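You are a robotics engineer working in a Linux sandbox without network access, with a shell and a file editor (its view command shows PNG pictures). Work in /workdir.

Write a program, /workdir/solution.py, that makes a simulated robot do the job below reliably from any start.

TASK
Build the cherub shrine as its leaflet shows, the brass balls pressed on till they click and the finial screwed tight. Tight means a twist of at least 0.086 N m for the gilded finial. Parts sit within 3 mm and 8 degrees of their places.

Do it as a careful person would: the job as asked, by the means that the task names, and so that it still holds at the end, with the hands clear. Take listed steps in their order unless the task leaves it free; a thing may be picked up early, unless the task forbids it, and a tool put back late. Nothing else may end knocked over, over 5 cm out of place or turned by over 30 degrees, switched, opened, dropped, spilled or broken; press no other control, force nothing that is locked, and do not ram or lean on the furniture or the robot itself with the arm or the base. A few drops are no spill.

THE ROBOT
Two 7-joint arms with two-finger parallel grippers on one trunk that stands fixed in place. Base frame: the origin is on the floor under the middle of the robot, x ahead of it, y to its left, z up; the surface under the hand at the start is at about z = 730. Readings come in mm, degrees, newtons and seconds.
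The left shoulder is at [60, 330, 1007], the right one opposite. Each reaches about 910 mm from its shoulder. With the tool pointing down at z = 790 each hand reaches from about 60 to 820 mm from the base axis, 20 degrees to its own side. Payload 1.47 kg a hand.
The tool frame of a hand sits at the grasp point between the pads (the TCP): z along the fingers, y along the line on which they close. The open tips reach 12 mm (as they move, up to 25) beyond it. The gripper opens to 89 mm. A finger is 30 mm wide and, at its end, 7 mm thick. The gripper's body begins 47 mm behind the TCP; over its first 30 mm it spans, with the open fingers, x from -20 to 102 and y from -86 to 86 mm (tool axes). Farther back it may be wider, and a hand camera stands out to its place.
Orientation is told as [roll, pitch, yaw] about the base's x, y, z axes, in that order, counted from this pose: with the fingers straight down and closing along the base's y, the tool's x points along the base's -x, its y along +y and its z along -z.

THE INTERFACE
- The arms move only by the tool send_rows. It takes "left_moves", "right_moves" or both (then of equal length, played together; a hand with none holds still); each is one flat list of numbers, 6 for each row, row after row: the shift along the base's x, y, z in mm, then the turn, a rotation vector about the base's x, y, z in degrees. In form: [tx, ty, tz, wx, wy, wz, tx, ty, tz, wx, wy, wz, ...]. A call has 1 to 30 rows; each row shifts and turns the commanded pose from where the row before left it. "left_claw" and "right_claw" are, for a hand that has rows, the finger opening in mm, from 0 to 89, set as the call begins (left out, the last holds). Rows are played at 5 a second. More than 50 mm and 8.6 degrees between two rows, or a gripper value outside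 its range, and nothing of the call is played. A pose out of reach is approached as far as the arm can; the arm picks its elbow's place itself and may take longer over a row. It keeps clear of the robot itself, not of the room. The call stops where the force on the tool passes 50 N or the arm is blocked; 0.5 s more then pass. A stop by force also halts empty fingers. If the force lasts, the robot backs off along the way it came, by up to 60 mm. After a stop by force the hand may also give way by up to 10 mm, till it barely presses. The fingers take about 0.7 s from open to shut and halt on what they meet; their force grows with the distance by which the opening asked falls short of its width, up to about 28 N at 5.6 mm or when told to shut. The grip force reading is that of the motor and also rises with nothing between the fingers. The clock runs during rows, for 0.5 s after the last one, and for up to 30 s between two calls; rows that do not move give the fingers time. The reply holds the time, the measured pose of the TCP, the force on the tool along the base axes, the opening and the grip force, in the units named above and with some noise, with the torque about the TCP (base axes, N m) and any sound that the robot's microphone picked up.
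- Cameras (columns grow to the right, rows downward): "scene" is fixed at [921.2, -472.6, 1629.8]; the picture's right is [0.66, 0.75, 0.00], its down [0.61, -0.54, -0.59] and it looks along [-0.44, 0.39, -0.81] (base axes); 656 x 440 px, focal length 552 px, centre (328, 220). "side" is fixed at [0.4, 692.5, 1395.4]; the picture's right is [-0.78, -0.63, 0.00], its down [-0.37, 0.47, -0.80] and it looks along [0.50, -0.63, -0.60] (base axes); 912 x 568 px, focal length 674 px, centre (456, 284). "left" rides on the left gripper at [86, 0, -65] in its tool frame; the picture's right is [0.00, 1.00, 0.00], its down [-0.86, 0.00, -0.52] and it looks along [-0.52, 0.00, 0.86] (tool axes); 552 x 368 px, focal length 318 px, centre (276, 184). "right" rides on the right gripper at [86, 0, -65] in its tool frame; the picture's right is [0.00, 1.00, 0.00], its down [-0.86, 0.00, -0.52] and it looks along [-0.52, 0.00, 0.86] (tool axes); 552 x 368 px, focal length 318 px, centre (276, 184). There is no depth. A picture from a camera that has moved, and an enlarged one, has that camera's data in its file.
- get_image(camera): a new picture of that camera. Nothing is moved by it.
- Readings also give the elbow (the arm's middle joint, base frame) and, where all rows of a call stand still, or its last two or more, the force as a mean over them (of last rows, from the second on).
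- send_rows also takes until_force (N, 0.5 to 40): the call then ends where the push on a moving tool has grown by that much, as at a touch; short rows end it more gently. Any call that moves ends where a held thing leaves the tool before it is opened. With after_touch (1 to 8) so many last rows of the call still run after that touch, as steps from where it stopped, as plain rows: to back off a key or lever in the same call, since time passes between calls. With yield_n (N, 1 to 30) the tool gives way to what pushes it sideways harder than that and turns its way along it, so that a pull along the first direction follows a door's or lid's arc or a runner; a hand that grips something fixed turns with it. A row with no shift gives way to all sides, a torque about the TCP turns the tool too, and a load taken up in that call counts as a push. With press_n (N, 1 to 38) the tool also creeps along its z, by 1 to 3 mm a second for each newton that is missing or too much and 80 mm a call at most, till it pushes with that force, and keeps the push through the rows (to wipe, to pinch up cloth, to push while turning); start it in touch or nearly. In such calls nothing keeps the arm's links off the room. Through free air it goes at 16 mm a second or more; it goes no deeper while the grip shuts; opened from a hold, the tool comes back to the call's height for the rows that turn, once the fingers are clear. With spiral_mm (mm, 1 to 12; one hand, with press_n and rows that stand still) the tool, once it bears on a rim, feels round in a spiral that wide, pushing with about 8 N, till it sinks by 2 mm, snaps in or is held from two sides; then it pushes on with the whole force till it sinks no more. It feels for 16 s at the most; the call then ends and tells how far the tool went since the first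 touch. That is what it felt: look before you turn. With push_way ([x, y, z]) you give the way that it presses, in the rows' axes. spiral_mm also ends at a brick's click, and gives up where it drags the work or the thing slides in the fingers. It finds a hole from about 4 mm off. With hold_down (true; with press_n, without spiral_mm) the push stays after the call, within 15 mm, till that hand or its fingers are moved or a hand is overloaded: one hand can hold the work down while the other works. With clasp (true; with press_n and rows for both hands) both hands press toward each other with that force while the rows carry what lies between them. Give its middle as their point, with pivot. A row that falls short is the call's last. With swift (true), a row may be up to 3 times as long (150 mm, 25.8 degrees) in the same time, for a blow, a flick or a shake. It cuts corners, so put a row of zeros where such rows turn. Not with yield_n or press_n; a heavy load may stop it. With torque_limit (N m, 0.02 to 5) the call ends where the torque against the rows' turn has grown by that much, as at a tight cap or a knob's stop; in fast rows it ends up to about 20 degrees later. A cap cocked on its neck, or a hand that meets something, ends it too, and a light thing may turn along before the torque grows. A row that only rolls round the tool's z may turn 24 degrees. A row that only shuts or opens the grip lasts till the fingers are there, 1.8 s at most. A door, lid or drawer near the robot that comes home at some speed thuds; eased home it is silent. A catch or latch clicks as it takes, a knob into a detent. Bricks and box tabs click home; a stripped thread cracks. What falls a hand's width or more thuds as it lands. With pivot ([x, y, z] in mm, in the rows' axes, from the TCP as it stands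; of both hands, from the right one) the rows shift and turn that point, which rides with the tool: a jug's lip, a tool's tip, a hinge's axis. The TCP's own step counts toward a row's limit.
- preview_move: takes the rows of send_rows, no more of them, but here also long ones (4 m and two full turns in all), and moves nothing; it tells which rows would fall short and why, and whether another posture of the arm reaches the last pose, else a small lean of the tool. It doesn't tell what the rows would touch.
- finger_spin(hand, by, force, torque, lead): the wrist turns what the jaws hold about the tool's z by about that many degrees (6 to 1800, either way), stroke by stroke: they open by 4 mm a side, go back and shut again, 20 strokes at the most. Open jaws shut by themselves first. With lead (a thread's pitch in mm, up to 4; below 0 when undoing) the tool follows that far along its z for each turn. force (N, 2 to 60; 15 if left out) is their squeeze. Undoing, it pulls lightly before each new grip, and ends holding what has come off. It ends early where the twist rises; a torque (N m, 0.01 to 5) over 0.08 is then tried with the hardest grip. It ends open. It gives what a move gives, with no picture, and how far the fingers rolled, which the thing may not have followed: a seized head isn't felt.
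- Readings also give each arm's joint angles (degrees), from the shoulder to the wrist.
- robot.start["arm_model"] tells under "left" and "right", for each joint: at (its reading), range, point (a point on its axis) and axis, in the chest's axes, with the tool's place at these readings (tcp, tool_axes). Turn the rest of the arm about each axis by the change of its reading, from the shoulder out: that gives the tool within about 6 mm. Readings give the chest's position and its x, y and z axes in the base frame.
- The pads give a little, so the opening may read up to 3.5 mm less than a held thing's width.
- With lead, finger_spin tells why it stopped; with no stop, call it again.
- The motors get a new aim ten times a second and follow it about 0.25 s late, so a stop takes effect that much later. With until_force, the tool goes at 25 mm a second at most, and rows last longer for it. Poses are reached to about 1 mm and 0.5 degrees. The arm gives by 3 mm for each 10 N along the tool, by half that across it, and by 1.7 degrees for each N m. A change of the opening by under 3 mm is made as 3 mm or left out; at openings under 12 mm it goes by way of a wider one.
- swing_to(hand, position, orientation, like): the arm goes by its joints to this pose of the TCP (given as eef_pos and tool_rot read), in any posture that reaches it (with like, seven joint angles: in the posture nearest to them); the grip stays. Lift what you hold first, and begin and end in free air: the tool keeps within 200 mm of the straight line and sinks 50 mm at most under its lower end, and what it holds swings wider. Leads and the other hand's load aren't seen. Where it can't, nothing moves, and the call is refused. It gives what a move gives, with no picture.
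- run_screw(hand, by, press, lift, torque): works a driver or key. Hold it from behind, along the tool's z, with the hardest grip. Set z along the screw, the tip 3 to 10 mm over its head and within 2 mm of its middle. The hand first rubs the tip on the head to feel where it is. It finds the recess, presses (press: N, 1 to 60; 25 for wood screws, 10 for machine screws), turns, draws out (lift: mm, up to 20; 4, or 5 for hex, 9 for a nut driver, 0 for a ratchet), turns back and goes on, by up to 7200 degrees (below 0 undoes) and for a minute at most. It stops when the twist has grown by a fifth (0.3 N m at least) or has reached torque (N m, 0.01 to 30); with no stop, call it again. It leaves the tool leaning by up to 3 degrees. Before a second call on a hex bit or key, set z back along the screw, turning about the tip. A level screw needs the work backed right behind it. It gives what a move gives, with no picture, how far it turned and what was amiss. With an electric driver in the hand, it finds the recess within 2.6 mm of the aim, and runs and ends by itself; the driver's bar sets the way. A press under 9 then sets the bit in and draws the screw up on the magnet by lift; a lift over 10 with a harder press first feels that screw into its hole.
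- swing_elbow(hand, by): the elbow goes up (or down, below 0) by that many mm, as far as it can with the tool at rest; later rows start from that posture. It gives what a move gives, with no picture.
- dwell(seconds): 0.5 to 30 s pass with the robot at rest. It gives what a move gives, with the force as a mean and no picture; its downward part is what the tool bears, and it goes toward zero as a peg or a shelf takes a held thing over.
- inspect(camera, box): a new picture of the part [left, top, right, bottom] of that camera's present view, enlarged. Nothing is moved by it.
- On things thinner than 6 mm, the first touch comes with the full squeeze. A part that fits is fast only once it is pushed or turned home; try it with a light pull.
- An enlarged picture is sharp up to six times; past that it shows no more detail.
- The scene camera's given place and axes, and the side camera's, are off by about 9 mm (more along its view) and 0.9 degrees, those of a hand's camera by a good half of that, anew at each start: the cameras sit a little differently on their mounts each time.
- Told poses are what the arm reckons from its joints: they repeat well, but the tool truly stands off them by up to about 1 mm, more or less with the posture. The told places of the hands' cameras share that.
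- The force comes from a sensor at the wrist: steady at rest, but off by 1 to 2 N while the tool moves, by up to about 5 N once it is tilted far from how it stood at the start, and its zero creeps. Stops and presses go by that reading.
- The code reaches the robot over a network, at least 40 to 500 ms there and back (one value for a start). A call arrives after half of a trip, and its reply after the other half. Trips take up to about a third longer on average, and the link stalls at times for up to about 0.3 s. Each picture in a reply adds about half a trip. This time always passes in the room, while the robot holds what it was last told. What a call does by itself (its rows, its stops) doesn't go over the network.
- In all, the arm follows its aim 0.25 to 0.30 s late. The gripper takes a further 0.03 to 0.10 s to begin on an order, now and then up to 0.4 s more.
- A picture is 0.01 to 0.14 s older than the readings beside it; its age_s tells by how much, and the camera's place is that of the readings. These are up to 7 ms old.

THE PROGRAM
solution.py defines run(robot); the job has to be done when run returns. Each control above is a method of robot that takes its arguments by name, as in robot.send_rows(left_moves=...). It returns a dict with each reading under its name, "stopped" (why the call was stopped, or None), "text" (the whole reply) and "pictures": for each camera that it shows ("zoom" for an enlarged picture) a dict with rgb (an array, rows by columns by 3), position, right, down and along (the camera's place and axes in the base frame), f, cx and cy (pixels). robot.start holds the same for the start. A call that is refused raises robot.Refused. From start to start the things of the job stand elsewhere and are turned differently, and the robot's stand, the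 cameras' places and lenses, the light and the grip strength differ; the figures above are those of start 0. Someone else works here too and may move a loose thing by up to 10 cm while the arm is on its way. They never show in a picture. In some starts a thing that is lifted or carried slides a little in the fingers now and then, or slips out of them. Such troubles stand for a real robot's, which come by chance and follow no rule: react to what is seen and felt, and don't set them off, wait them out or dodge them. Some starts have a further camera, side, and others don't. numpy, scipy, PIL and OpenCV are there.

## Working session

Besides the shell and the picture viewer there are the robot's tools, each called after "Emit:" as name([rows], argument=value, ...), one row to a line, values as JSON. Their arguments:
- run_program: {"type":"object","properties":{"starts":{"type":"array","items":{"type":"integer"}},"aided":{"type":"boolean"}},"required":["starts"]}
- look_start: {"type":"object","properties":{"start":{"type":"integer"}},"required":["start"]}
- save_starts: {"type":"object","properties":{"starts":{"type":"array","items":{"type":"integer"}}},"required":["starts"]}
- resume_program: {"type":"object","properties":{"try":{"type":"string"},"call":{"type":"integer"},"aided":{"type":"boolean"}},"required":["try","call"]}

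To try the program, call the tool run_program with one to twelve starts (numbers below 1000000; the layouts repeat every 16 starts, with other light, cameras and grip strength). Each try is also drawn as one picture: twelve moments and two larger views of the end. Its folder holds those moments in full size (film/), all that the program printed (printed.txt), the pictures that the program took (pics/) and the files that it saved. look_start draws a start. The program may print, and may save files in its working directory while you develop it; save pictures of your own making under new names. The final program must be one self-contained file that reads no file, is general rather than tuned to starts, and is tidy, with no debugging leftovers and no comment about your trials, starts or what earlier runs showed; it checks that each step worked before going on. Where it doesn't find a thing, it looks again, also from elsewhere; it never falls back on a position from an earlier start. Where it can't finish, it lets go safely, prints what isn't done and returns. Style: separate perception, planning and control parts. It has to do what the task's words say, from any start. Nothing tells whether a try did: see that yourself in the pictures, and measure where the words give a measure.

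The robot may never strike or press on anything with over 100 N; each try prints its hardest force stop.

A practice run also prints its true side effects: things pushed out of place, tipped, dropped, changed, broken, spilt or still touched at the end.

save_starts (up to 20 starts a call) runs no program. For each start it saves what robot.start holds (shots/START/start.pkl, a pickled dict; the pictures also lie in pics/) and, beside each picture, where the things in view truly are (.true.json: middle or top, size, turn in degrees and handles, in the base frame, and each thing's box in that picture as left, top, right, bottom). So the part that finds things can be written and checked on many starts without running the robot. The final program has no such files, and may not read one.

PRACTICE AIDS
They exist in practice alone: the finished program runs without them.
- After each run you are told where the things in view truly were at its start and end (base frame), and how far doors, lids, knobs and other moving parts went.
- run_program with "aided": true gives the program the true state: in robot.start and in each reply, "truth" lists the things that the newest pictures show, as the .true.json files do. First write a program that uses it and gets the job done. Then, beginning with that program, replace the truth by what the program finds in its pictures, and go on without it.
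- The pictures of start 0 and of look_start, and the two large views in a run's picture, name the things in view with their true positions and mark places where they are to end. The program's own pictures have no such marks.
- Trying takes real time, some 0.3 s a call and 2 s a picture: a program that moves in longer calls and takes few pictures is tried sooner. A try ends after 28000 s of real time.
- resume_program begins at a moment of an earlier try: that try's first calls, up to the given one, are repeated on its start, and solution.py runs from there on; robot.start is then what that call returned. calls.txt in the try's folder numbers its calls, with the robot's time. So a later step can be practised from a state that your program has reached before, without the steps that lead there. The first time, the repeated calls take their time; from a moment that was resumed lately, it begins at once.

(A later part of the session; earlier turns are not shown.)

```bash
cd /workdir; cat src/00_head.py src/10_geometry.py src/20_kit.py
```

```text
"""Builds the cherub shrine in the order of its leaflet."""

import copy
import itertools
from collections import Counter
from contextlib import suppress
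from dataclasses import dataclass, replace
from functools import cached_property, lru_cache

import cv2
import numpy as np
from scipy import ndimage
from scipy.sparse import csgraph
from scipy.spatial.transform import Rotation

# ---------------------------------------------------------------------------
# Geometry. Poses are 4 x 4 matrices; lengths are in mm and angles in degrees.
# ---------------------------------------------------------------------------

UP = np.array([0.0, 0.0, 1.0])
inverse = np.linalg.inv


def length(vectors):
    return np.linalg.norm(vectors, axis=-1)


def unit(vectors):
    vectors = np.asarray(vectors, float)
    return vectors / (length(vectors)[..., None] + 1e-12)


def shift(x=0.0, y=0.0, z=0.0):
    pose = np.eye(4)
    pose[:3, 3] = x, y, z
    return pose


def turn(x=0.0, y=0.0, z=0.0):
    """The turn by a rotation vector."""
    pose = np.eye(4)
    pose[:3, :3] = cv2.Rodrigues(np.radians([x, y, z]))[0]
    return pose


def turn_between(start, end):
    """The rotation vector, in base axes, from one pose to another."""
    return Rotation.from_matrix(end[:3, :3] @ start[:3, :3].T).as_rotvec(degrees=True)


def turned(pose, vector, about=None):
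    """The pose turned about a point (its own origin if none is given)."""
    about = pose[:3, 3] if about is None else about
    return shift(*about) @ turn(*vector) @ shift(*-about) @ pose


def angle_between(first, second):
    return np.degrees(np.arccos(np.clip((unit(first) * unit(second)).sum(-1), -1, 1)))


def turn_onto(first, second):
    """The rotation vector that takes one direction to another."""
    return unit(np.cross(first, second)) * angle_between(first, second)


def yaw_of(pose):
    return np.degrees(np.arctan2(pose[1, 0], pose[0, 0]))


def transform(pose, points):
    return np.asarray(points, float) @ pose[:3, :3].T + pose[:3, 3]


def interpolate(image, places):
    """Bilinear samples of an image at an array of (column, row) places."""
    count = places.size // 2
    grid = np.zeros((count // 256 + 1, 256, 2), np.float32)
    grid.reshape(-1, 2)[:count] = places.reshape(-1, 2)
    values = cv2.remap(image, grid, None, cv2.INTER_LINEAR, borderMode=cv2.BORDER_REPLICATE)
    return values.reshape(-1, *image.shape[2:])[:count].reshape(places.shape[:-1] + image.shape[2:])


def rectangle(width, depth, x=0.0, y=0.0):
    return np.array([(-1, -1), (1, -1), (1, 1), (-1, 1)]) * (width / 2, depth / 2) + (x, y)


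def oval(width, depth, x=0.0, y=0.0, corners=24):
    angles = np.linspace(0, 2 * np.pi, corners, endpoint=False)
    return np.c_[x + width / 2 * np.cos(angles), y + depth / 2 * np.sin(angles)]


def arch(width, foot, top):
    angles = np.linspace(0, np.pi, 25)
    bow = np.c_[np.cos(angles), np.sin(angles) - 1] * width / 2 + (0, top)
    return np.r_[[(-width / 2, foot), (width / 2, foot)], bow]


class Section:
    """A plane figure: an outline and holes, all given anticlockwise."""

    def __init__(self, outline, holes=()):
        loops = [np.array(outline, float)] + [np.array(hole, float)[::-1] for hole in holes]
        self.starts = np.concatenate(loops)
        self.ends = np.concatenate([np.roll(loop, -1, 0) for loop in loops])
        before = np.concatenate([np.roll(loop, 1, 0) for loop in loops])
        self.normals = unit(self.ends - self.starts)[:, ::-1] * (1, -1)
        self.normals_before = unit(self.starts - before)[:, ::-1] * (1, -1)
        self.low, self.high = self.starts.min(0) - 12, self.starts.max(0) + 12
        self.cell = (self.high - self.low).max() / 160

    @cached_property
    def _table(self):
        """On a grid: the signed distance and the way from the nearest point of the rim."""
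        axes = [np.arange(a, b + self.cell, self.cell) for a, b in zip(self.low, self.high)]
        grid = axes[0] + 1j * axes[1][:, None]
        nearest, winding = np.full(grid.shape, 1e9 + 0j), 0.0
        for start, end in zip(self.starts @ (1, 1j), self.ends @ (1, 1j)):
            away = grid - start - np.clip(((grid - start) / (end - start)).real, 0, 1) * (end - start)
            nearest = np.where(abs(away) < abs(nearest), away, nearest)
            winding = winding + np.angle((end - grid) * np.conj(start - grid))
        signed = np.where(winding > np.pi, -1, 1) * abs(nearest)
        return np.dstack([signed, nearest.real, nearest.imag]).astype(np.float32)

    def distance(self, places):
        inside = np.minimum(np.maximum(places, self.low), self.high)
        values = interpolate(self._table, (inside - self.low) / self.cell)
        away = places - inside + values[:, 1:]
        return np.where(values[:, 0] < 11, values[:, 0],
                        np.maximum(values[:, 0], np.hypot(away[:, 0], away[:, 1])))


class Prism:
    """A section drawn out along z.

    Like every solid it has `edges`, each with two ends and the normals of its two faces.
    """

    def __init__(self, outline, bottom, top, holes=(), pose=np.eye(4), drawn=True):
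        self.section, self.bottom, self.top = Section(outline, holes), bottom, top
        self.pose, self.into, self.drawn = pose, inverse(pose), drawn
        section = self.section

        def at(places, z):
            return np.c_[places, np.full(len(places), z)]

        walls = at(section.normals, 0)
        rims = [np.stack([at(section.starts, z), at(section.ends, z), walls, 0 * walls + UP * way], 1)
                for z, way in ((bottom, -1), (top, 1))]
        posts = np.stack([at(section.starts, bottom), at(section.starts, top), walls,
                          at(section.normals_before, 0)], 1)
        self.edges = np.concatenate(rims + [posts])

    def distance(self, points):
        points = transform(self.into, points)
        across = self.section.distance(points[:, :2])
        along = np.maximum(self.bottom - points[:, 2], points[:, 2] - self.top)
        return np.where((across > 0) & (along > 0), np.hypot(across, along), np.maximum(across, along))


class Lathe:
    """A profile of (radius, height) corners turned about z."""

    def __init__(self, profile, pose=np.eye(4), drawn=True, sides=36):
        self.section = section = Section(profile)
        self.pose, self.into, self.drawn = pose, inverse(pose), drawn

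        def at(places, step):
            angles = (np.arange(sides)[:, None] + step) * 2 * np.pi / sides
            return np.stack([places[:, 0] * np.cos(angles), places[:, 0] * np.sin(angles),
                             places[:, 1] + 0 * angles], -1).reshape(-1, 3)

        rings = np.stack([at(section.starts, 0), at(section.starts, 1),
                          at(section.normals, 0.5), at(section.normals_before, 0.5)], 1)
        ribs = np.stack([at(section.starts, 0), at(section.ends, 0),
                         at(section.normals, -0.5), at(section.normals, 0.5)], 1)
        edges = np.concatenate([rings, ribs])
        self.edges = edges[length(edges[:, :2, :2]).max(1) > 1e-6]

    def distance(self, points):
        points = transform(self.into, points)
        points[:, 1] = np.hypot(points[:, 0], points[:, 1])
        return self.section.distance(points[:, 1:])


class Taper:
    """The convex solid between two like outlines in (x, z), one at y = front and one at y = back."""

    def __init__(self, front_outline, back_outline, front, back):
        self.pose, self.into, self.drawn = np.eye(4), np.eye(4), True
        near, far = np.insert(front_outline, 1, front, axis=1), np.insert(back_outline, 1, back, axis=1)
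        walls = unit(np.cross(far - near, np.roll(near, -1, 0) - near))
        backward = 0 * walls + (0, 1, 0)
        self.edges = np.concatenate([np.stack([near, np.roll(near, -1, 0), walls, -backward], 1),
                                     np.stack([far, np.roll(far, -1, 0), walls, backward], 1),
                                     np.stack([near, far, walls, np.roll(walls, 1, 0)], 1)])
        self._normals = np.r_[walls, [(0, -1, 0), (0, 1, 0)]]
        self._offsets = np.r_[(walls * near).sum(1), -front, back]

    def distance(self, points):
        return (transform(self.into, points) @ self._normals.T - self._offsets).max(1)


def plate(outline, front, back, holes=(), drawn=True):
    """An upright prism: its outline is in (x, z) and it reaches from y = front to back."""
    return Prism(outline, -back, -front, holes, turn(x=90), drawn)


class Shape:
    """A rigid body made of solids."""

    def __init__(self, *solids):
        self.solids = solids
        placed = [solid.edges @ solid.pose[:3, :3].T + np.outer((1, 1, 0, 0), solid.pose[:3, 3])
                  for solid in solids]
        self.corners = np.concatenate(placed)[:, 0]
        self.edges = np.concatenate([edges for edges, solid in zip(placed, solids) if solid.drawn])
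        self.sharp = angle_between(self.edges[:, 2], self.edges[:, 3]) > 50
        self.low, self.high = self.corners.min(0), self.corners.max(0)
        self.middle = (self.low + self.high) / 2
        self.radius = length(self.corners - self.middle).max()
        self.hulls = [edges[:, 0] for edges in placed]

    def distance(self, points):
        return np.min([solid.distance(points) for solid in self.solids], axis=0)

    def contour(self, eye, count):
        """Evenly spread points on the edges that face an eye.

        Gives the points, the edges' directions, their outward normals and the points'
        spacing. What hides the points is not considered.
        """
        starts, ends, first, second = self.edges.transpose(1, 0, 2)
        sight = unit(eye - (starts + ends) / 2)
        facing = np.array([(first * sight).sum(1) > 0, (second * sight).sum(1) > 0])
        rim = facing[0] != facing[1]
        sizes = length(np.cross(ends - starts, sight)) * (rim | self.sharp & facing[0])
        run = np.cumsum(sizes)
        marks = (np.arange(count) + np.random.default_rng(0).random(count)) * run[-1] / count
        index = np.searchsorted(run, marks)
        along = (ends - starts)[index]
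        points = ends[index] - along * ((run[index] - marks) / sizes[index])[:, None]
        return points, unit(along), unit(first[index] + second[index]), run[-1] / count

    def hides(self, points, eye):
        """Which points this shape hides from an eye."""
        ways = unit(eye - points) + 1e-9
        spans = np.array([(self.low - points) / ways, (self.high - points) / ways])
        gone = np.maximum(spans.min(0).max(1), 0)
        limit = np.minimum(spans.max(0).min(1), length(eye - points))
        hidden = np.zeros(len(points), bool)
        live = np.flatnonzero(gone < limit)
        while len(live):
            room = self.distance(points[live] + ways[live] * gone[live, None])
            hidden[live] = room < 0
            gone[live] += room + np.minimum(0.5 + 0.2 * gone[live], 2.5)
            live = live[(room >= 0) & (gone[live] < limit[live])]
        return hidden


@dataclass(eq=False)
class Body:
    """A shape at a pose."""

    shape: Shape
    pose: np.ndarray

    @property
    def middle(self):
        return transform(self.pose, self.shape.middle)

    @property
    def corners(self):
        return transform(self.pose, self.shape.corners)

    @property
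    def bounds(self):
        half = abs(self.pose[:3, :3]) @ (self.shape.high - self.shape.low) / 2
        return self.middle - half, self.middle + half

    def distance(self, points, within=np.inf):
        """Signed distances; beyond `within` they are only lower bounds."""
        points = transform(inverse(self.pose), points)
        room = length(np.maximum(np.maximum(self.shape.low - points, points - self.shape.high), 0))
        near = room < within
        if near.any():
            room[near] = self.shape.distance(points[near])
        return room

    def hides(self, points, eye):
        if not (length(np.cross(unit(points - eye), self.middle - eye)) < self.shape.radius).any():
            return np.zeros(len(points), bool)
        into = inverse(self.pose)
        return self.shape.hides(transform(into, points), transform(into, eye))


def joined(bodies):
    """One shape made of several bodies."""
    solids = []
    for body in bodies:
        for solid in map(copy.copy, body.shape.solids):
            solid.pose = body.pose @ solid.pose
            solid.into = inverse(solid.pose)
            solids.append(solid)
    return Shape(*solids)
# ---------------------------------------------------------------------------
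# What is known beforehand: the robot, the bench, the kit and its leaflet
# ---------------------------------------------------------------------------

DOWN = np.diag([-1.0, 1.0, -1.0, 1.0])
CAMERA = shift(86, 0, -65) @ turn(y=-31.1) @ turn(z=90)
WIDEST = 89.0
SIDES = (-1, 1)


def box(width, depth, bottom, top, x=0.0, y=0.0, **options):
    return Prism(rectangle(width, depth, x, y), bottom, top, **options)


def rod(radius, bottom, top, x=0.0, y=0.0):
    profile = [(0, bottom), (radius, bottom), (radius, top - 1.2), (radius - 1, top), (0, top)]
    return Lathe(profile, shift(x, y), sides=24)


def tip_reach(gap):
    """How far the fingertips reach beyond the TCP."""
    return np.sqrt(55 ** 2 - ((gap - 18) / 2) ** 2) - 30


def pad_middle(gap):
    return (tip_reach(gap) - 5) * UP


def _finger():
    def layer(half_width, root, tip, corner, inner, outer):
        angles = np.linspace(0, np.pi / 2, 4)
        bend = corner * np.c_[np.cos(angles) - 1, np.sin(angles) - 1] + (half_width, tip)
        return plate(np.r_[[(-half_width, root), (half_width, root)], bend, bend[::-1] * (-1, 1)], inner, outer)

    exact = Shape(layer(14.7, -38.7, -1.33, 2.7, 0.2, 2), layer(16.05, -40.1, 0, 4, 2, 7.15),
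                  layer(7.7, -48, -7.6, 6, 7.15, 14.27), box(24, 14, -60, -40.5, y=10, drawn=False))
    return exact, Shape(box(33, 8, -41, 0.3, y=3.4), box(17, 8, -41, -7, y=10.5), box(32, 18, -60, -38, y=9))


FINGER, FINGER_HULL = _finger()


def fingers(gap, tool=np.eye(4), shape=FINGER_HULL):
    return [Body(shape, tool @ turn(z=angle) @ shift(0, gap / 2, tip_reach(gap))) for angle in (0, 180)]


def jaws(gap):
    """Both fingers in full detail, in the tool's frame."""
    return Body(joined(fingers(gap, shape=FINGER)), np.eye(4))


@lru_cache
def hand_balls(gap):
    """Balls (x, y, z, radius) that cover the hand, the bulky ones with room to spare."""
    finger = [(x, 3.4, z, 3.6) for x in (-12.4, -6.2, 0, 6.2, 12.4) for z in (-3.6, -10)]
    finger += [(x, 3.4, z, 3.8) for x in (-12.4, 12.4) for z in (-17, -24, -31)]
    finger += [(0, 7.4, z, 7.4) for z in (-14, -23, -32)]
    finger += [(-8, 10, -44, 10), (8, 10, -44, 10), (0, 23, -57, 11), (0, 37, -68, 12), (0, 29, -84, 13)]
    finger = np.array(finger) + (0, gap / 2, tip_reach(max(gap - 10, 18)), 0)
    body = [(x, y, -62, 18) for x in (-11, 11) for y in (-36, -18, 0, 18, 36)]
    body += [(0, y, z, radius) for y in (-22, 22) for z, radius in ((-88, 36), (-116, 39), (-146, 42))]
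    body += [(0, 0, -178, 56), (-43, 0, -92, 22), (-43, 0, -112, 22),
             (95, 0, -82, 24), (72, 0, -98, 13), (54, 0, -110, 13)]
    return np.r_[finger, finger * (1, -1, 1, 1), body]


TRUNK = Body(Shape(rod(85, 700, 1600, -30), box(290, 900, 600, 745, 10)), np.eye(4))


@dataclass
class Grip:
    """A place to hold a part. Unturned, the fingers point down and close along the part's y.

    `depths` are how far the fingertips may go past the centre, the best first. From a depth
    of 0 they feel their way on till they touch what the part lies on.
    """

    centre: tuple
    width: float
    depths: tuple
    asides: tuple = ()
    turned: tuple = (0, 0, 0)
    cost: float = 0.0


@dataclass(eq=False)
class Kind:
    """A kind of part. Its origin is the middle of its underside and its front faces -y.

    `rests` are the turns in which it can lie still, `engagement` is how far it slides
    onto or into its seat, and `play` is how closely it has to be brought over that.
    """

    name: str
    colour: str
    shape: Shape
    grips: tuple = ()
    engagement: float = 0.0
    rests: tuple = ((0, 0, 0),)
    round: bool = False
    reversible: bool = False
    play: float = 0.5


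MAKESHIFT = 250.0  # The cost of a grip that only serves to pick a fallen part up.
CROSSWISE = (0, 0, 90)
STANDING, LYING, ON_ITS_BACK, ON_ITS_TIP, UPENDED = ((angle, 0, 0) for angle in (0, 90, -90, 119, 180))

# The bench is told from the middle of its board's top, with x away from the robot.
TABLE_HEIGHT, BOARD_THICKNESS, STAND_DEPTH = 730.0, 12.0, 14.0
BOARD = Kind("board", "board", Shape(box(330, 740, -BOARD_THICKNESS, 0)))
STANDS = Shape(box(24, 110, 0, 8, 130, -300), box(21.6, 49.6, 0, 9, 50, -290),
               *[box(19.6, 31.4, 0, STAND_DEPTH, x, -145) for x in (50, 120)],
               *[box(28, 28, 0, 12.5, -30, y) for y in (-262, -318)])
TABLE = Shape(box(820, 1190, -300, -BOARD_THICKNESS, 197, -100))
WALL = Shape(box(2400, 600, -300, 1200, 200, -995))
HEADROOM = Shape(box(1200, 1800, -300, 150, 300, -100))
LEAFLET = Kind("leaflet", "print", Shape(
    Prism(rectangle(424, 3, 0, 1.5), 1.7, 304, pose=turn(x=-30)),
    Prism([(3, 0), (152, 0), (152, 258)], -210, 210, pose=turn(z=90) @ turn(x=90), drawn=False)))

RODS = [(70 * side, y) for y in (50, -10) for side in SIDES]
PINS = [(66 * side, -48) for side in SIDES]

PLINTH = Kind("plinth", "dark", Shape(
    box(190, 140, 0, 0.01), box(190, 140, 0, 10.6, drawn=False),
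    box(188.1, 138.1, 11.6, 11.7, holes=[rectangle(184.25, 134.25)]),
    box(181.5, 131.5, 10, 19.6, drawn=False), box(181.5, 131.5, 19.6, 19.7, holes=[rectangle(37.8, 9.5, 0, -51.7)]),
    *[rod(2.3, 20, 70, *place) for place in RODS], *[rod(2.3, 20, 26.8, *place) for place in PINS]))

_HALF_LEG = [(2.8, 0), (10.05, 0), (10.45, 1), (10.45, 4), (8.45, 6), (9.85, 10.5)]
LEG = Kind("leg", "brass", Shape(Lathe(_HALF_LEG + [(10.45, 15)] + [(r, 30 - z) for r, z in _HALF_LEG[::-1]])),
           [Grip((0, 0, 18), 21, (13, 6), (6, 10.5))], 50, (STANDING, LYING), round=True, reversible=True, play=0.7)

_LUG = [(-14, 12), (14, 12), (14, 22), (7, 27.5), (0, 29.5), (-7, 27.5), (-14, 22)]
DECK = Kind("deck", "dark", Shape(
    box(164, 84, 0, 12, holes=[rectangle(98.5, 52, 0, 8), rectangle(95.4, 11.5, 0, -26)]
        + [oval(6.15, 6.15, x, y - 20) for x, y in RODS]),
    box(110, 76, 0, 4, drawn=False),
    *[Prism(_LUG, 72, 80, pose=turn(z=90 * side) @ turn(x=90)) for side in SIDES]),
    [Grip((0, 0, 7), 84, (5.5,), (20, 40))]
    + [Grip((76 * side, 0, 21), 8, (7,), turned=CROSSWISE, cost=12) for side in SIDES], 20, play=0.9)

CASE = Kind("timer case", "gilded", Shape(
    Taper(arch(93.8, 0, 123.7), arch(81.3, 0, 117.7), -25, 25),
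    *[box(27.2, 13.8, 82, 98, 56.4 * side, 4, holes=[rectangle(15.2, 7.2, 59 * side, 4)]) for side in SIDES],
    Lathe([(0, 119), (9.8, 119), (9.8, 125), (0, 125)]), rod(2.8, 125, 148)),
    [Grip((0, 0, 108), 50, (14,)), Grip((0, 0, 138), 6, (10, 5), turned=CROSSWISE, cost=6),
     Grip((0, 0, 142), 6, (6,), (10.5,), turned=CROSSWISE, cost=25)]
    + [Grip((66 * side, 4, 90), 16, (7,), turned=(90 * face, 0, 0), cost=10) for side in SIDES for face in SIDES],
    8, (STANDING, LYING, ON_ITS_BACK))

BALL = Kind("ball", "brass", Shape(Lathe(
    [(0, 10), (2.5, 10), (2.5, 1.2), (3.5, 0), (8, 0), (8, 0.8), (9.1, 5), (9.55, 8.7), (9.3, 12.8),
     (7.1, 16.8), (3.7, 18.8), (0, 19.8)])),
    [Grip((0, 0, 9), 19, (7.5, 5.5), (6, 10.5))], 8, (STANDING, LYING, UPENDED), round=True, play=0.7)

PANEL = Kind("cherub panel", "dark", Shape(
    plate(arch(93.4, 8, 131.5), 0.2, 3.2), box(94, 10, 0, 8), plate(oval(84, 72, 0, 48), -11, 0.2, drawn=False)),
    [Grip((0, 1.7, 127), 3, (4,), (5,)), Grip((0, 1.7, 119), 85, (6, 0), turned=CROSSWISE, cost=MAKESHIFT + 30)]
    + [Grip((x * side, 1.7, z), 3, (6,), cost=MAKESHIFT) for side in SIDES for x, z in ((22, 116), (38, 92))]
    + [Grip((x, 0, 4), 10, (4,), cost=MAKESHIFT) for x in (-40, 0, 40)]
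    + [Grip((48 * side, -2, 4), 8, (0,), turned=(90, 0, 0), cost=MAKESHIFT) for side in SIDES],
    8, (ON_ITS_BACK, LYING))
RELIEF = [(x, 1.7, z) for z in range(24, 88, 4) for x in range(-30, 31, 6)]

_WING = [(-6.9, 13.7), (6.9, 13.7), (16.3, 17.4), (21.8, 15.8), (24.8, 21.5), (32.5, 22.3), (33.6, 29.7),
         (42.8, 33.2), (42.7, 40), (52, 47.5), (48.7, 53), (57.8, 67.2), (38, 65), (18.5, 59.5),
         (4.2, 49.2), (-4.9, 32.3)]
_TAB = [(-6.35, 0), (6.35, 0), (7, 0.65), (7, 13.7), (-7, 13.7), (-7, 0.65)]
WING = Kind("wing", "white", Shape(plate(_WING, -2.8, 2.8), plate(_TAB, -3, 3)),
            [Grip((12, 0, 37), 5.6, (12, 6)), Grip((21, 0, 38), 38.5, (6, 0), turned=(42, 42, 83), cost=MAKESHIFT),
             Grip((0, 0, -4), 14, (6, 0), turned=CROSSWISE, cost=MAKESHIFT + 10)]
            + [Grip((x, 0, z), 5.8, (5,), cost=MAKESHIFT) for x, z in ((0, 9), (25, 29), (41, 54), (12, 46))],
            14, (LYING, ON_ITS_BACK), play=0.4)

TOOTH = 22.5
_TEETH = [transform(turn(z=TOOTH * tooth), (*corner, 0))[:2]
          for tooth in range(16) for corner in ((16.1, -2.1), (19, -1), (19, 1), (16.1, 2.1))]
COG = Kind("cog", "red", Shape(
    Prism(_TEETH, 0, 2.9, [oval(22, 22)]), Lathe([(3.27, 0), (8, 0), (8, 11), (7, 12), (3.27, 12)])),
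    [Grip((0, 0, 9), 16, (5, 3.5), (6, 10.5)), Grip((0, 0, 2), 37, (1.5,), cost=8),
     Grip((0, 0, 1.5), 37, (5,), (10.5,), cost=MAKESHIFT)], 23, round=True)

FINIAL = Kind("finial", "brass", Shape(Lathe(
    [(0, 12), (3.2, 12), (3.2, 0), (12.2, 0), (12.8, 1.5), (12.8, 12.7), (4, 19.7), (5.5, 24), (1, 33.7), (0, 33.7)])),
    [Grip((0, 0, 8.5), 25.6, (7, 5), (6, 10.5))], 11, (STANDING, LYING, ON_ITS_TIP), round=True)

CUP = Kind("cup", "brass", Shape(Lathe(
    [(0, 8), (2.7, 8), (2.7, 0), (11, 0), (11, 2), (7.5, 4), (7.5, 9), (11, 11), (11, 23), (8.3, 23), (7.4, 22),
     (7.4, 11.2), (0, 11.2)])),
    [Grip((0, 0, 17), 22, (9, 5), (6, 10.5)), Grip((0, 0, 11), 22, (6,), (10.5,), cost=6)],
    7, (STANDING, LYING, UPENDED), round=True)

CANDLE = Kind("candle", "white", Shape(Lathe(
    [(0, 0), (6.2, 0), (7, 1.1), (7, 44.6), (4.7, 47.5), (0.5, 49.5), (0.5, 53.4), (0, 53.4)])),
    [Grip((0, 0, 32), 14, (13, 4), (6, 10.5))], 12, (STANDING, LYING), round=True)

MEDALLION = Kind("medallion", "dark", Shape(
    plate(oval(55.7, 31.2, 0, 27.7, 40), -2.5, 2.5), box(35.8, 7.8, 0, 13.7),
    plate(oval(53, 29.6, 0, 27.7, 40), -2.7, 2.7, holes=[oval(49.3, 26.6, 0, 27.7, 40)])),
    [Grip((0, 0, 31), 5, (12, 6)), Grip((0, 0, 27.7), 56, (10, 5), (8,), turned=CROSSWISE, cost=3),
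     Grip((0, 0, 6), 7.8, (5,), cost=MAKESHIFT), Grip((0, 0, 21.7), 43.3, (0,), turned=(90, 0, 0), cost=MAKESHIFT),
     *[Grip((0, 0, z), width, (0,), turned=CROSSWISE, cost=MAKESHIFT) for z, width in ((-3, 35.8), (17, 56))]],
    8.4, (STANDING, ON_ITS_BACK))

LARGE = (PLINTH, DECK, CASE, PANEL)
SMALL = (LEG, BALL, CUP, FINIAL, CANDLE, COG, WING, MEDALLION)
FLAT = (PANEL, WING, MEDALLION)
FLOORS = {PLINTH: (20,), DECK: (4, 12)}
IN_STANDS = [(PANEL, shift(130, -300) @ turn(z=-90)), (MEDALLION, shift(50, -290) @ turn(z=-90)),
             *[(WING, shift(x, -145, 0.4) @ turn(z=-90) @ turn(y=3)) for x in (50, 120)]]


@dataclass(eq=False)
class Step:
    """A part, its seat as told from the plinth, and the number of the step whose part guides it.

    Where the fingers can't follow it all the way, it is left to sink the last `drop` by itself.
    """

    kind: Kind
    seat: np.ndarray
    host: int = 0
    drop: float = 0.0


STEPS = [
    Step(PLINTH, np.eye(4)),
    *[Step(LEG, shift(*place, 20)) for place in RODS],
    Step(DECK, shift(0, 20, 50)),
    *[Step(BALL, shift(*place, 62)) for place in RODS],
    Step(CASE, shift(0, 27.7, 54), 5),
    Step(PANEL, shift(0, -5.7, 54), 5, drop=3),
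    Step(WING, shift(59, 31.7, 138), 10),
    Step(WING, shift(-59, 31.7, 138) @ turn(z=180), 10),
    Step(COG, shift(0, 27.7, 179), 10),
    Step(FINIAL, shift(0, 27.7, 191), 10),
    *[Step(CUP, shift(*place, 20)) for place in PINS],
    *[Step(CANDLE, shift(*place, 31.2), host) for place, host in zip(PINS, (16, 17))],
    Step(MEDALLION, shift(0, -52.3, 11)),
]
```

```bash
cd /workdir; cat src/30_fit.py src/35_find.py
```

```text
# ---------------------------------------------------------------------------
# Perception: fitting a shape's edges to pictures
# ---------------------------------------------------------------------------

OPPONENT = np.array([[0.33, 0.34, 0.33], [0.7, -0.7, 0.0], [0.4, 0.4, -0.8]], np.float32)


class View:
    """A picture with its camera.

    `doubt` is how far the camera may stand off its pose, and `cast` is the hue in which
    it shows the board.
    """

    def __init__(self, picture, pose, hiders=(), doubt=0.3, cast=(0, 0)):
        self.pose, self.hiders, self.doubt, self.cast = pose, list(hiders), doubt, cast
        self.focal = picture["f"]
        self.centre = np.array([picture["cx"], picture["cy"]]) - 0.5
        self.rgb = np.ascontiguousarray(picture["rgb"])

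    @property
    def eye(self):
        return self.pose[:3, 3]

    def from_tool(self, mount, hiders=()):
        """The same picture, told in the frame of the tool that carries the camera."""
        view = copy.copy(self)
        view.pose, view.hiders, view.doubt = mount, list(hiders), 0
        return view

    def project(self, points):
        local = (points - self.eye) @ self.pose[:3, :3]
        return self.centre + self.focal * local[..., :2] / np.maximum(local[..., 2:], 1e-3)

    def contains(self, points, border=3):
        pixels = self.project(points)
        return ((pixels > border) & (pixels < np.array(self.rgb.shape[1::-1]) - 1 - border)).all(-1)

    def pixel_size(self, point):
        return max((point - self.eye) @ self.pose[:3, 2], 60) / self.focal

    def on_level(self, pixels, z):
        """Where the rays through pixels meet a level plane."""
        rays = (pixels - self.centre) / self.focal @ self.pose[:3, :2].T + self.pose[:3, 2]
        return self.eye + rays * (z - self.eye[2]) / np.minimum(rays[..., 2:], -1e-3)

    def visible(self, points, bodies=()):
        seen = self.contains(points)
        for body in (*bodies, *self.hiders):
            if seen.any():
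                seen[seen] = ~body.hides(points[seen], self.eye)
        return seen


@lru_cache(maxsize=12)
def slopes_of(view, blur):
    """A view's colour gradients at one scale, and the gradient that counts as a faint edge."""
    smooth = cv2.GaussianBlur(cv2.transform(view.rgb.astype(np.float32), OPPONENT), (0, 0), blur)
    across, down = (cv2.Sobel(smooth, -1, *order, scale=blur / 3) for order in ((1, 0), (0, 1)))
    grain = np.percentile(length(across[::7, ::7]), 35)
    return across, down, 2 * grain + 0.02 * smooth[..., 0] + 0.4


class Trace:
    """A body's visible edges in one view, and the picture's edges beside them."""

    def __init__(self, body, view, hiders=(), count=300):
        self.view = view
        eye = transform(inverse(body.pose), view.eye)
        inside = view.contains(transform(body.pose, body.shape.contour(eye, 200)[0])).mean()
        points, ways, normals, self.spacing = body.shape.contour(eye, int(count / max(inside, 0.1)))
        lifted = transform(body.pose, points + 0.35 * normals)
        seen = view.visible(lifted, [body, *hiders])
        self.points, self.ways = points[seen], ways[seen]
        self.pixel = view.pixel_size(lifted[seen].mean(0) if seen.any() else body.middle)

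    def search(self, pose, spread):
        """Finds the edges of the picture to both sides of each point."""
        view = self.view
        self.spread = max(spread, 0.9 * self.pixel)
        self.origins = transform(pose, self.points)
        ways = self.ways @ pose[:3, :3].T
        self.sides = unit(np.cross(ways, self.origins - view.eye))
        pixels = view.project(self.origins)
        along = unit(view.project(self.origins + ways) - pixels).astype(np.float32)[:, None, None]
        step = max(self.spread / 6, 0.7 * self.pixel)
        half = int(3 * self.spread / step) + 2
        offsets = np.arange(-half, half + 1) * step
        places = pixels[:, None] + (view.project(self.origins + self.sides) - pixels)[:, None] * offsets[:, None]
        blur = 1.0 if step < 1.6 * self.pixel else 2.5
        across, down, faint = (interpolate(image, places) for image in slopes_of(view, blur))
        crossing = length(across * along[..., 1] - down * along[..., 0])
        skew = length(across * along[..., 0] + down * along[..., 1])
        before, here, after = crossing[:, :-2], crossing[:, 1:-1], crossing[:, 2:]
        peak = (here > before) & (here >= after)
        power = np.maximum(here ** 2 - 6 * skew[:, 1:-1] ** 2, 0) * peak
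        self.quality = power / (here ** 2 + faint[:, 1:-1] ** 2)
        self.pull = self.quality * np.sqrt(np.minimum(here / faint[:, 1:-1], 9))
        self.offsets = offsets[1:-1] + peak * step * (after - before) / (4 * here - 2 * (before + after) + 1e-6)

    def _nearness(self, pose):
        gone = ((transform(pose, self.points) - self.origins) * self.sides).sum(1)
        gaps = self.offsets - gone[:, None]
        return gaps, np.exp(-0.5 * (gaps / self.spread) ** 2)

    def misses(self, pose):
        """For each point: the way to its likely edge, and the trust in that."""
        gaps, nearness = self._nearness(pose)
        weights = nearness * self.pull
        total = weights.sum(1)
        return (weights * gaps).sum(1) / (total + 1e-9), total / (total + 0.4)

    def support(self, pose):
        """For each point: how well the picture has an edge there, from 0 to 1."""
        return (self._nearness(pose)[1] * self.quality).max(1, initial=0)


@dataclass
class Fit:
    """A fitted pose, the share of its edges that the pictures bear out, and their length."""

    pose: np.ndarray
    support: float
    extent: float

    @property
    def evidence(self):
        return (self.support - 0.2) * np.sqrt(self.extent)


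def best_borne(results):
    return max(results, key=lambda result: result.support)


def fit(body, views, slack, reach, hiders=(), pivot=None, count=300):
    """Moves a body till its edges lie on those in the views.

    `slack` is how far it is expected to be off: three shifts and three turns about its
    middle or a `pivot`. Edges are sought from about `reach` away.
    """
    frame = shift(*(body.middle if pivot is None else pivot))
    spreads = np.geomspace(max(reach, 0.3), 0.25, 2 + int(np.log2(max(reach, 0.3) / 0.25)))
    doubts = np.r_[slack, np.repeat([view.doubt for view in views], 3)]
    prior = 1 / np.maximum(doubts, 1e-4) ** 2
    state, pose, traces = np.zeros(len(prior)), body.pose, []
    for stage, spread in enumerate(spreads):
        if stage in (0, len(spreads) - 2):
            traces = [Trace(Body(body.shape, pose), view, hiders, count) for view in views]
        drifts = state[6:].reshape(-1, 3)
        for trace, drift in zip(traces, drifts):
            trace.search(shift(*drift) @ pose, spread)
        for _ in range(3):
            normal, pull = np.diag(prior), -prior * state
            for index, (trace, drift) in enumerate(zip(traces, drifts)):
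                misses, trust = trace.misses(shift(*drift) @ pose)
                levers = np.radians(np.cross(trace.origins - frame[:3, 3], trace.sides))
                rows = np.c_[trace.sides, levers, trace.sides]
                weighted = rows.T * trust / (2 * trace.spread ** 2)
                own = np.r_[:6, 6 + 3 * index:9 + 3 * index]
                normal[np.ix_(own, own)] += weighted @ rows
                pull[own] += weighted @ misses
            state += np.linalg.solve(normal, pull)
            pose = frame @ shift(*state[:3]) @ turn(*state[3:6]) @ inverse(frame) @ body.pose
    extent = sum(len(trace.points) * trace.spacing for trace in traces)
    borne = sum(trace.support(shift(*drift) @ pose).sum() * trace.spacing
                for trace, drift in zip(traces, state[6:].reshape(-1, 3)))
    return Fit(pose, borne / (extent + 2), extent)


def firmness(body, view, hiders, point):
    """How well a view fixes a standing body's place near a point: the length of edge for the worst direction."""
    trace = Trace(body, view, hiders, 200)
    points = transform(body.pose, trace.points)
    sides = unit(np.cross(trace.ways @ body.pose[:3, :3].T, points - view.eye))
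    rows = np.c_[sides[:, :2], np.cross(points - point, sides)[:, 2] / 30]
    return np.linalg.eigvalsh(rows.T @ rows)[0] * trace.spacing
# ---------------------------------------------------------------------------
# Perception: finding things by their colour and outline
# ---------------------------------------------------------------------------

TABLE_HUE = np.array([-0.245, -0.2])
COLOURS = ("table", "board", "brass", "red", "white", "dark", "gilded", "print")


def hues_of(view):
    """How red, how yellow and how bright each pixel is, as logarithms."""
    red, green, blue = cv2.split(np.log(cv2.GaussianBlur(view.rgb.astype(np.float32), (0, 0), 1) + 8))
    return red - green, (red + green) / 2 - blue, np.maximum(red, green)


def colour_cast(view):
    """The board's hue in a picture that shows much of it and of the table."""
    bins = np.linspace(-0.6, 0.8, 141)
    counts = ndimage.gaussian_filter(np.histogram2d(*map(np.ravel, hues_of(view)[:2]), bins)[0], 1.5)
    paired = counts * ndimage.shift(counts, -100 * TABLE_HUE, order=1)
    return bins[list(np.unravel_index(paired.argmax(), paired.shape))] + 0.005


@lru_cache(maxsize=64)
def colours_of(view):
    """For each pixel, one bit for each of the COLOURS that it has."""
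    red, yellow, bright = hues_of(view)
    red, yellow = red - view.cast[0], yellow - view.cast[1]
    green, tan = red < -0.18, np.hypot(red, yellow) < 0.05
    ground = (bright + 0.2 * green)[green | tan]
    bright = bright - (np.percentile(ground[::9], 70) if len(ground) > 5000 else np.percentile(bright, 97))
    table, board = green & (bright > -1), tan & (bright > -0.7)
    cog = (red > 0.12) & (red > 0.55 * yellow)
    brass = (yellow > 0.15 - 0.2 * np.minimum(bright, 0)) & ~cog
    white = (yellow < -0.045) & (bright > -0.25) & ~green
    dark = ((bright < -0.65) | (yellow < -0.17) & (bright < -0.25)) & ~(table | brass | cog)
    glare = (bright > 0.15) & ~(white | green)
    masks = (table, board, brass, cog | glare & ~brass, white, dark, dark | brass | glare, ~(table | board))
    return sum(mask.astype(np.uint8) << bit for bit, mask in enumerate(masks))


class Carving:
    """For the points of a grid over the table: in what share of the views each has a colour.

    Views in which a known body covers the point are left out.
    """

    def __init__(self, views, bodies, low, high, cell):
        self.views, self.low, self.cell = views, np.array(low, float), cell
        self.size = tuple(int(cells) + 1 for cells in (high - self.low) / cell)
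        self.grid = self.low + cell * np.dstack(np.meshgrid(*map(np.arange, self.size)))
        self._images = [cv2.merge([colours_of(view), self.cover(view, bodies)]) for view in views]
        self._layers = {}

    @staticmethod
    def cover(view, bodies):
        """For each pixel, up to which height over the table a known body hides things."""
        cover = np.zeros(view.rgb.shape[:2], np.uint8)
        hulls = [transform(body.pose, hull) for body in (*bodies, *view.hiders) for hull in body.shape.hulls]
        for hull in sorted(hulls, key=lambda hull: hull[:, 2].max()):
            outline = cv2.convexHull(np.clip(view.project(hull), -9000, 9000).astype(np.int32))
            height = float(np.clip(hull[:, 2].max() - TABLE_HEIGHT, 0, 255))
            cv2.fillConvexPoly(cover, outline, height)
            cv2.polylines(cover, [outline], True, height, 4)
        return cover

    def layer(self, colour, z):
        height = round((z - TABLE_HEIGHT) / (1.5 * self.cell)) * 1.5 * self.cell
        if (colour, height) not in self._layers:
            hits, seen = np.zeros((2, *self.size[::-1]), np.uint8)
            plane = np.array([(self.cell, 0, self.low[0]), (0, self.cell, self.low[1]),
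                              (0, 0, TABLE_HEIGHT + height), (0, 0, 1)])
            for view, image in zip(self.views, self._images):
                lens = np.c_[view.focal * np.eye(3, 2), (*view.centre, 1)]
                colours, cover = cv2.split(cv2.warpPerspective(
                    image, lens @ inverse(view.pose)[:3] @ plane, self.size,
                    flags=cv2.INTER_NEAREST | cv2.WARP_INVERSE_MAP, borderValue=(0, 255)))
                free = cover <= int(np.clip(height - 2, 0, 254))
                seen += free
                hits += free & (colours >> COLOURS.index(colour))
            self._layers[colour, height] = (hits / (seen + np.float32(0.2))).astype(np.float16)
        return self._layers[colour, height]

    def share(self, colour, places, offsets):
        """For each place, the mean share of a colour at offsets from it (their z is absolute)."""
        cells = np.rint((places + offsets[:, None, :2] - self.low) / self.cell).astype(int)
        cells = np.clip(cells, 0, np.subtract(self.size, 1)) @ (1, self.size[0])
        return np.mean([self.layer(colour, z).take(row) for z, row in zip(offsets[:, 2], cells)], axis=0)


def resting(kind, rest):
    """The pose of a part that rests on the plane z = 0, its middle over the origin."""
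    body = Body(kind.shape, turn(*rest))
    return shift(*-body.middle[:2], -body.corners[:, 2].min()) @ body.pose


@lru_cache(maxsize=None)
def template(kind, rest):
    """Points on top of a resting part, near its outline, and points in the air just beside it."""
    body = Body(kind.shape, resting(kind, rest))
    high = body.bounds[1]
    step = 0.7 * (high[0] * high[1]) ** 0.25
    places = np.dstack(np.meshgrid(*[np.arange(-count, count + 1) * step for count in high[:2] // step + 3]))
    points = np.c_[places.reshape(-1, 2), np.full(places.size // 2, high[2])]
    falling = np.arange(len(points))
    while len(falling):
        room = body.distance(points[falling])
        points[falling, 2] -= np.maximum(room, 0) + 0.5
        falling = falling[(room > 0) & (points[falling, 2] > 0)]
    tops = points[:, 2].reshape(places.shape[:2])
    away, nearest = ndimage.distance_transform_edt(tops <= 0, return_indices=True)
    within = ndimage.distance_transform_edt(tops > 0)
    points = np.dstack([places, tops[tuple(nearest)]])
    return [np.random.default_rng(0).permutation(points[(depth > 0) & (depth < most)])[:70]
            for depth, most in ((within, 3), (away, 2))]


def distance_to(bodies, points):
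    return np.min([body.distance(points, 30) for body in bodies], axis=0, initial=np.inf)


def proposals(carving, kind, levels, allowed, yaws, least=0.28):
    """Poses at which a part would account for the colours seen, with scores up to 1.

    `allowed` tells for points on a level whether the part could rest there.
    """
    found = []
    for rest, level in itertools.product(kind.rests, levels):
        on, beside = template(kind, rest)
        patch = int(np.ptp(on[:, :2], axis=0).mean() * 0.7 / carving.cell) | 1
        shares = carving.layer(kind.colour, level + np.median(on[:, 2])).astype(np.float32)
        places = carving.grid[cv2.blur(shares, (patch, patch)) > 0.3]
        places = places[allowed(np.c_[places, np.full(len(places), level)])]
        if not len(places):
            continue
        for yaw in [0] if kind.round and rest in (STANDING, UPENDED) else yaws:
            pose = shift(z=level) @ turn(z=yaw)
            scores = (carving.share(kind.colour, places, transform(pose, on))
                      - 0.8 * carving.share(kind.colour, places, transform(pose, beside)))
            while scores.max() > least:
                place = places[scores.argmax()]
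                found.append((scores.max(), Thing(kind.shape, shift(*place) @ pose @ resting(kind, rest), kind)))
                scores[length(places - place) < kind.shape.radius] = 0
    return found


@dataclass(eq=False)
class Thing(Body):
    """A body of a known kind, and how well the pictures bore it out."""

    kind: Kind
    support: float = 1.0

    def at(self, pose):
        return replace(self, pose=pose)

    @property
    def foot(self):
        """The corners of its underside."""
        return self.corners[self.shape.corners[:, 2] < 0.1]

    @property
    def marks(self):
        """Its corners, and points along its edges."""
        return np.r_[self.corners, self.middle + samples_of(self.shape)[1] @ self.pose[:3, :3].T]

    @property
    def upright(self):
        return self.pose[2, 2] > 0.9

    def angle_to(self, pose):
        """By how much it is turned from a pose, as far as that can be told."""
        if not self.kind.round:
            return length(turn_between(self.pose, pose))
        angle = angle_between(self.pose[:3, 2], pose[:3, 2])
        return min(angle, 180 - angle) if self.kind.reversible else angle

    def reversed(self):
        """The same thing the other way round, in which it is most easily mistaken."""
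        axis = self.pose[:3, 0] if self.kind.round and abs(self.pose[2, 2]) > 0.9 else UP
        aside = {CANDLE: (0, 0, -2.7), PANEL: (0, 4.7, 0)}.get(self.kind, 0)  # The wick and the relief don't count.
        return self.at(turned(self.pose, 180 * axis, transform(self.pose, self.shape.middle + aside)))

    def keep_front(self, earlier):
        """The medallion's faces look alike, so it is taken to have turned as little as may be."""
        if self.kind is earlier.kind is MEDALLION:
            self.pose = min(self.pose, self.pose @ turn(z=180), key=earlier.angle_to)

    def look_alikes(self):
        """The same thing in all the poses that are hard to tell from each other."""
        if self.kind is not BALL:
            return [self, self.reversed()]
        turns = [(0, 0), *itertools.product(range(0, 360, 30), range(60, 180, 30)), (0, 180)]
        return [self.at(shift(*self.middle) @ turn(z=yaw) @ turn(x=tilt) @ shift(*-self.shape.middle))
                for yaw, tilt in turns]

    def overlaps(self, other):
        """Whether both are small parts and take up much the same room."""
        small = self.kind in SMALL and isinstance(other, Thing) and other.kind in SMALL
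        return small and other.distance(self.middle[None])[0] < 4 or small and length(self.middle - other.middle) < 12

    def is_like(self, other):
        swing = np.radians(self.angle_to(other.pose)) * self.shape.radius
        return self.kind is other.kind and max(swing, length(self.middle - other.middle)) < 10


def best_views(body, views, hiders, count):
    """The views that show most of a body, from different places."""
    points = body.corners[::len(body.shape.corners) // 40 + 1]
    points = body.middle + 0.8 * (points - body.middle)
    shares = [view.visible(points, hiders).mean() for view in views]
    ranked = sorted(zip(shares, views), key=lambda pair: -pair[0] ** 2 / pair[1].pixel_size(body.middle))
    return [view for share, view in ranked if share > 0.1][:count]


def rightly_facing(guesses, views, hiders):
    """Leaves out the guesses at the panel that take its mottled front for its plain back, or the reverse."""
    def agreement(panel, view):
        spots = transform(panel.pose, RELIEF)
        spots, side = spots[view.visible(spots, hiders)], unit(panel.middle - view.eye) @ panel.pose[:3, 1]
        if abs(side) < 0.4 or len(spots) < 0.7 * len(RELIEF):
            return 0
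        brightness = interpolate(hues_of(view)[2], view.project(spots))
        return np.sign(side * (np.percentile(abs(np.diff(brightness)), 75) - 0.1))

    return [guess for guess in guesses
            if guess.kind is not PANEL or sum(agreement(guess, view) for view in views) >= 0] or guesses


def recognise(guesses, views, hiders, reach):
    """Fits each guess and gives the one that the edges bear out best, with its fit."""
    def fitted(thing, reach, views):
        swivel = np.degrees(reach / thing.shape.radius)
        lean = 0 if abs(thing.pose[2, 2]) > 0.999 else swivel / 2
        result = fit(thing, views, [reach, reach, 0.3, lean, lean, swivel], reach, hiders, count=160)
        return replace(thing, pose=result.pose, support=result.support), result

    guesses = [*guesses, *[guess.at(guess.pose @ turn(z=TOOTH / 2)) for guess in guesses if guess.kind is COG]]
    rough = sorted((fitted(guess, reach, views[:3]) for guess in guesses), key=lambda pair: -pair[1].evidence)
    return max((fitted(thing, 0.7 * reach, views) for thing, _ in rough[:3]), key=lambda pair: pair[1].evidence)


def find(proposed, views, bodies, reach, most=np.inf, rejected=None):
    """Tries proposals against the pictures' edges, the likeliest first, and gives the things found.

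    What the edges don't bear out is added to `rejected`.
    """
    proposed = sorted(proposed, key=lambda pair: -pair[0])
    things = []
    while proposed and len(things) < most:
        top, first = proposed[0]
        here = [length((thing.middle - first.middle)[:2]) < 0.7 * first.shape.radius for _, thing in proposed]
        guesses = []
        for score, thing in itertools.compress(proposed, here):
            if score > 0.7 * top and not any(map(thing.is_like, guesses)):
                guesses.append(thing)
        proposed = [pair for pair, near in zip(proposed, here) if not near]
        hiders = [*bodies, *things]
        shown = best_views(first, views, hiders, 3 if first.shape.radius < 60 else 6)
        thing, result = recognise(guesses, shown, hiders, reach)
        if thing.kind in LARGE:
            thing, result = recognise(rightly_facing(thing.look_alikes(), shown, hiders), shown, hiders, 1.5 * reach)
        if any(map(thing.overlaps, hiders)):
            continue
        if result.support > max(0.25, 0.78 - top) and result.extent > 4 * thing.shape.radius:
            things.append(thing)
            room = thing.distance(np.reshape([other.middle for _, other in proposed], (-1, 3)))
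            proposed = list(itertools.compress(proposed, room > 7))
        elif rejected is not None:
            rejected.append(first)
    return things
```

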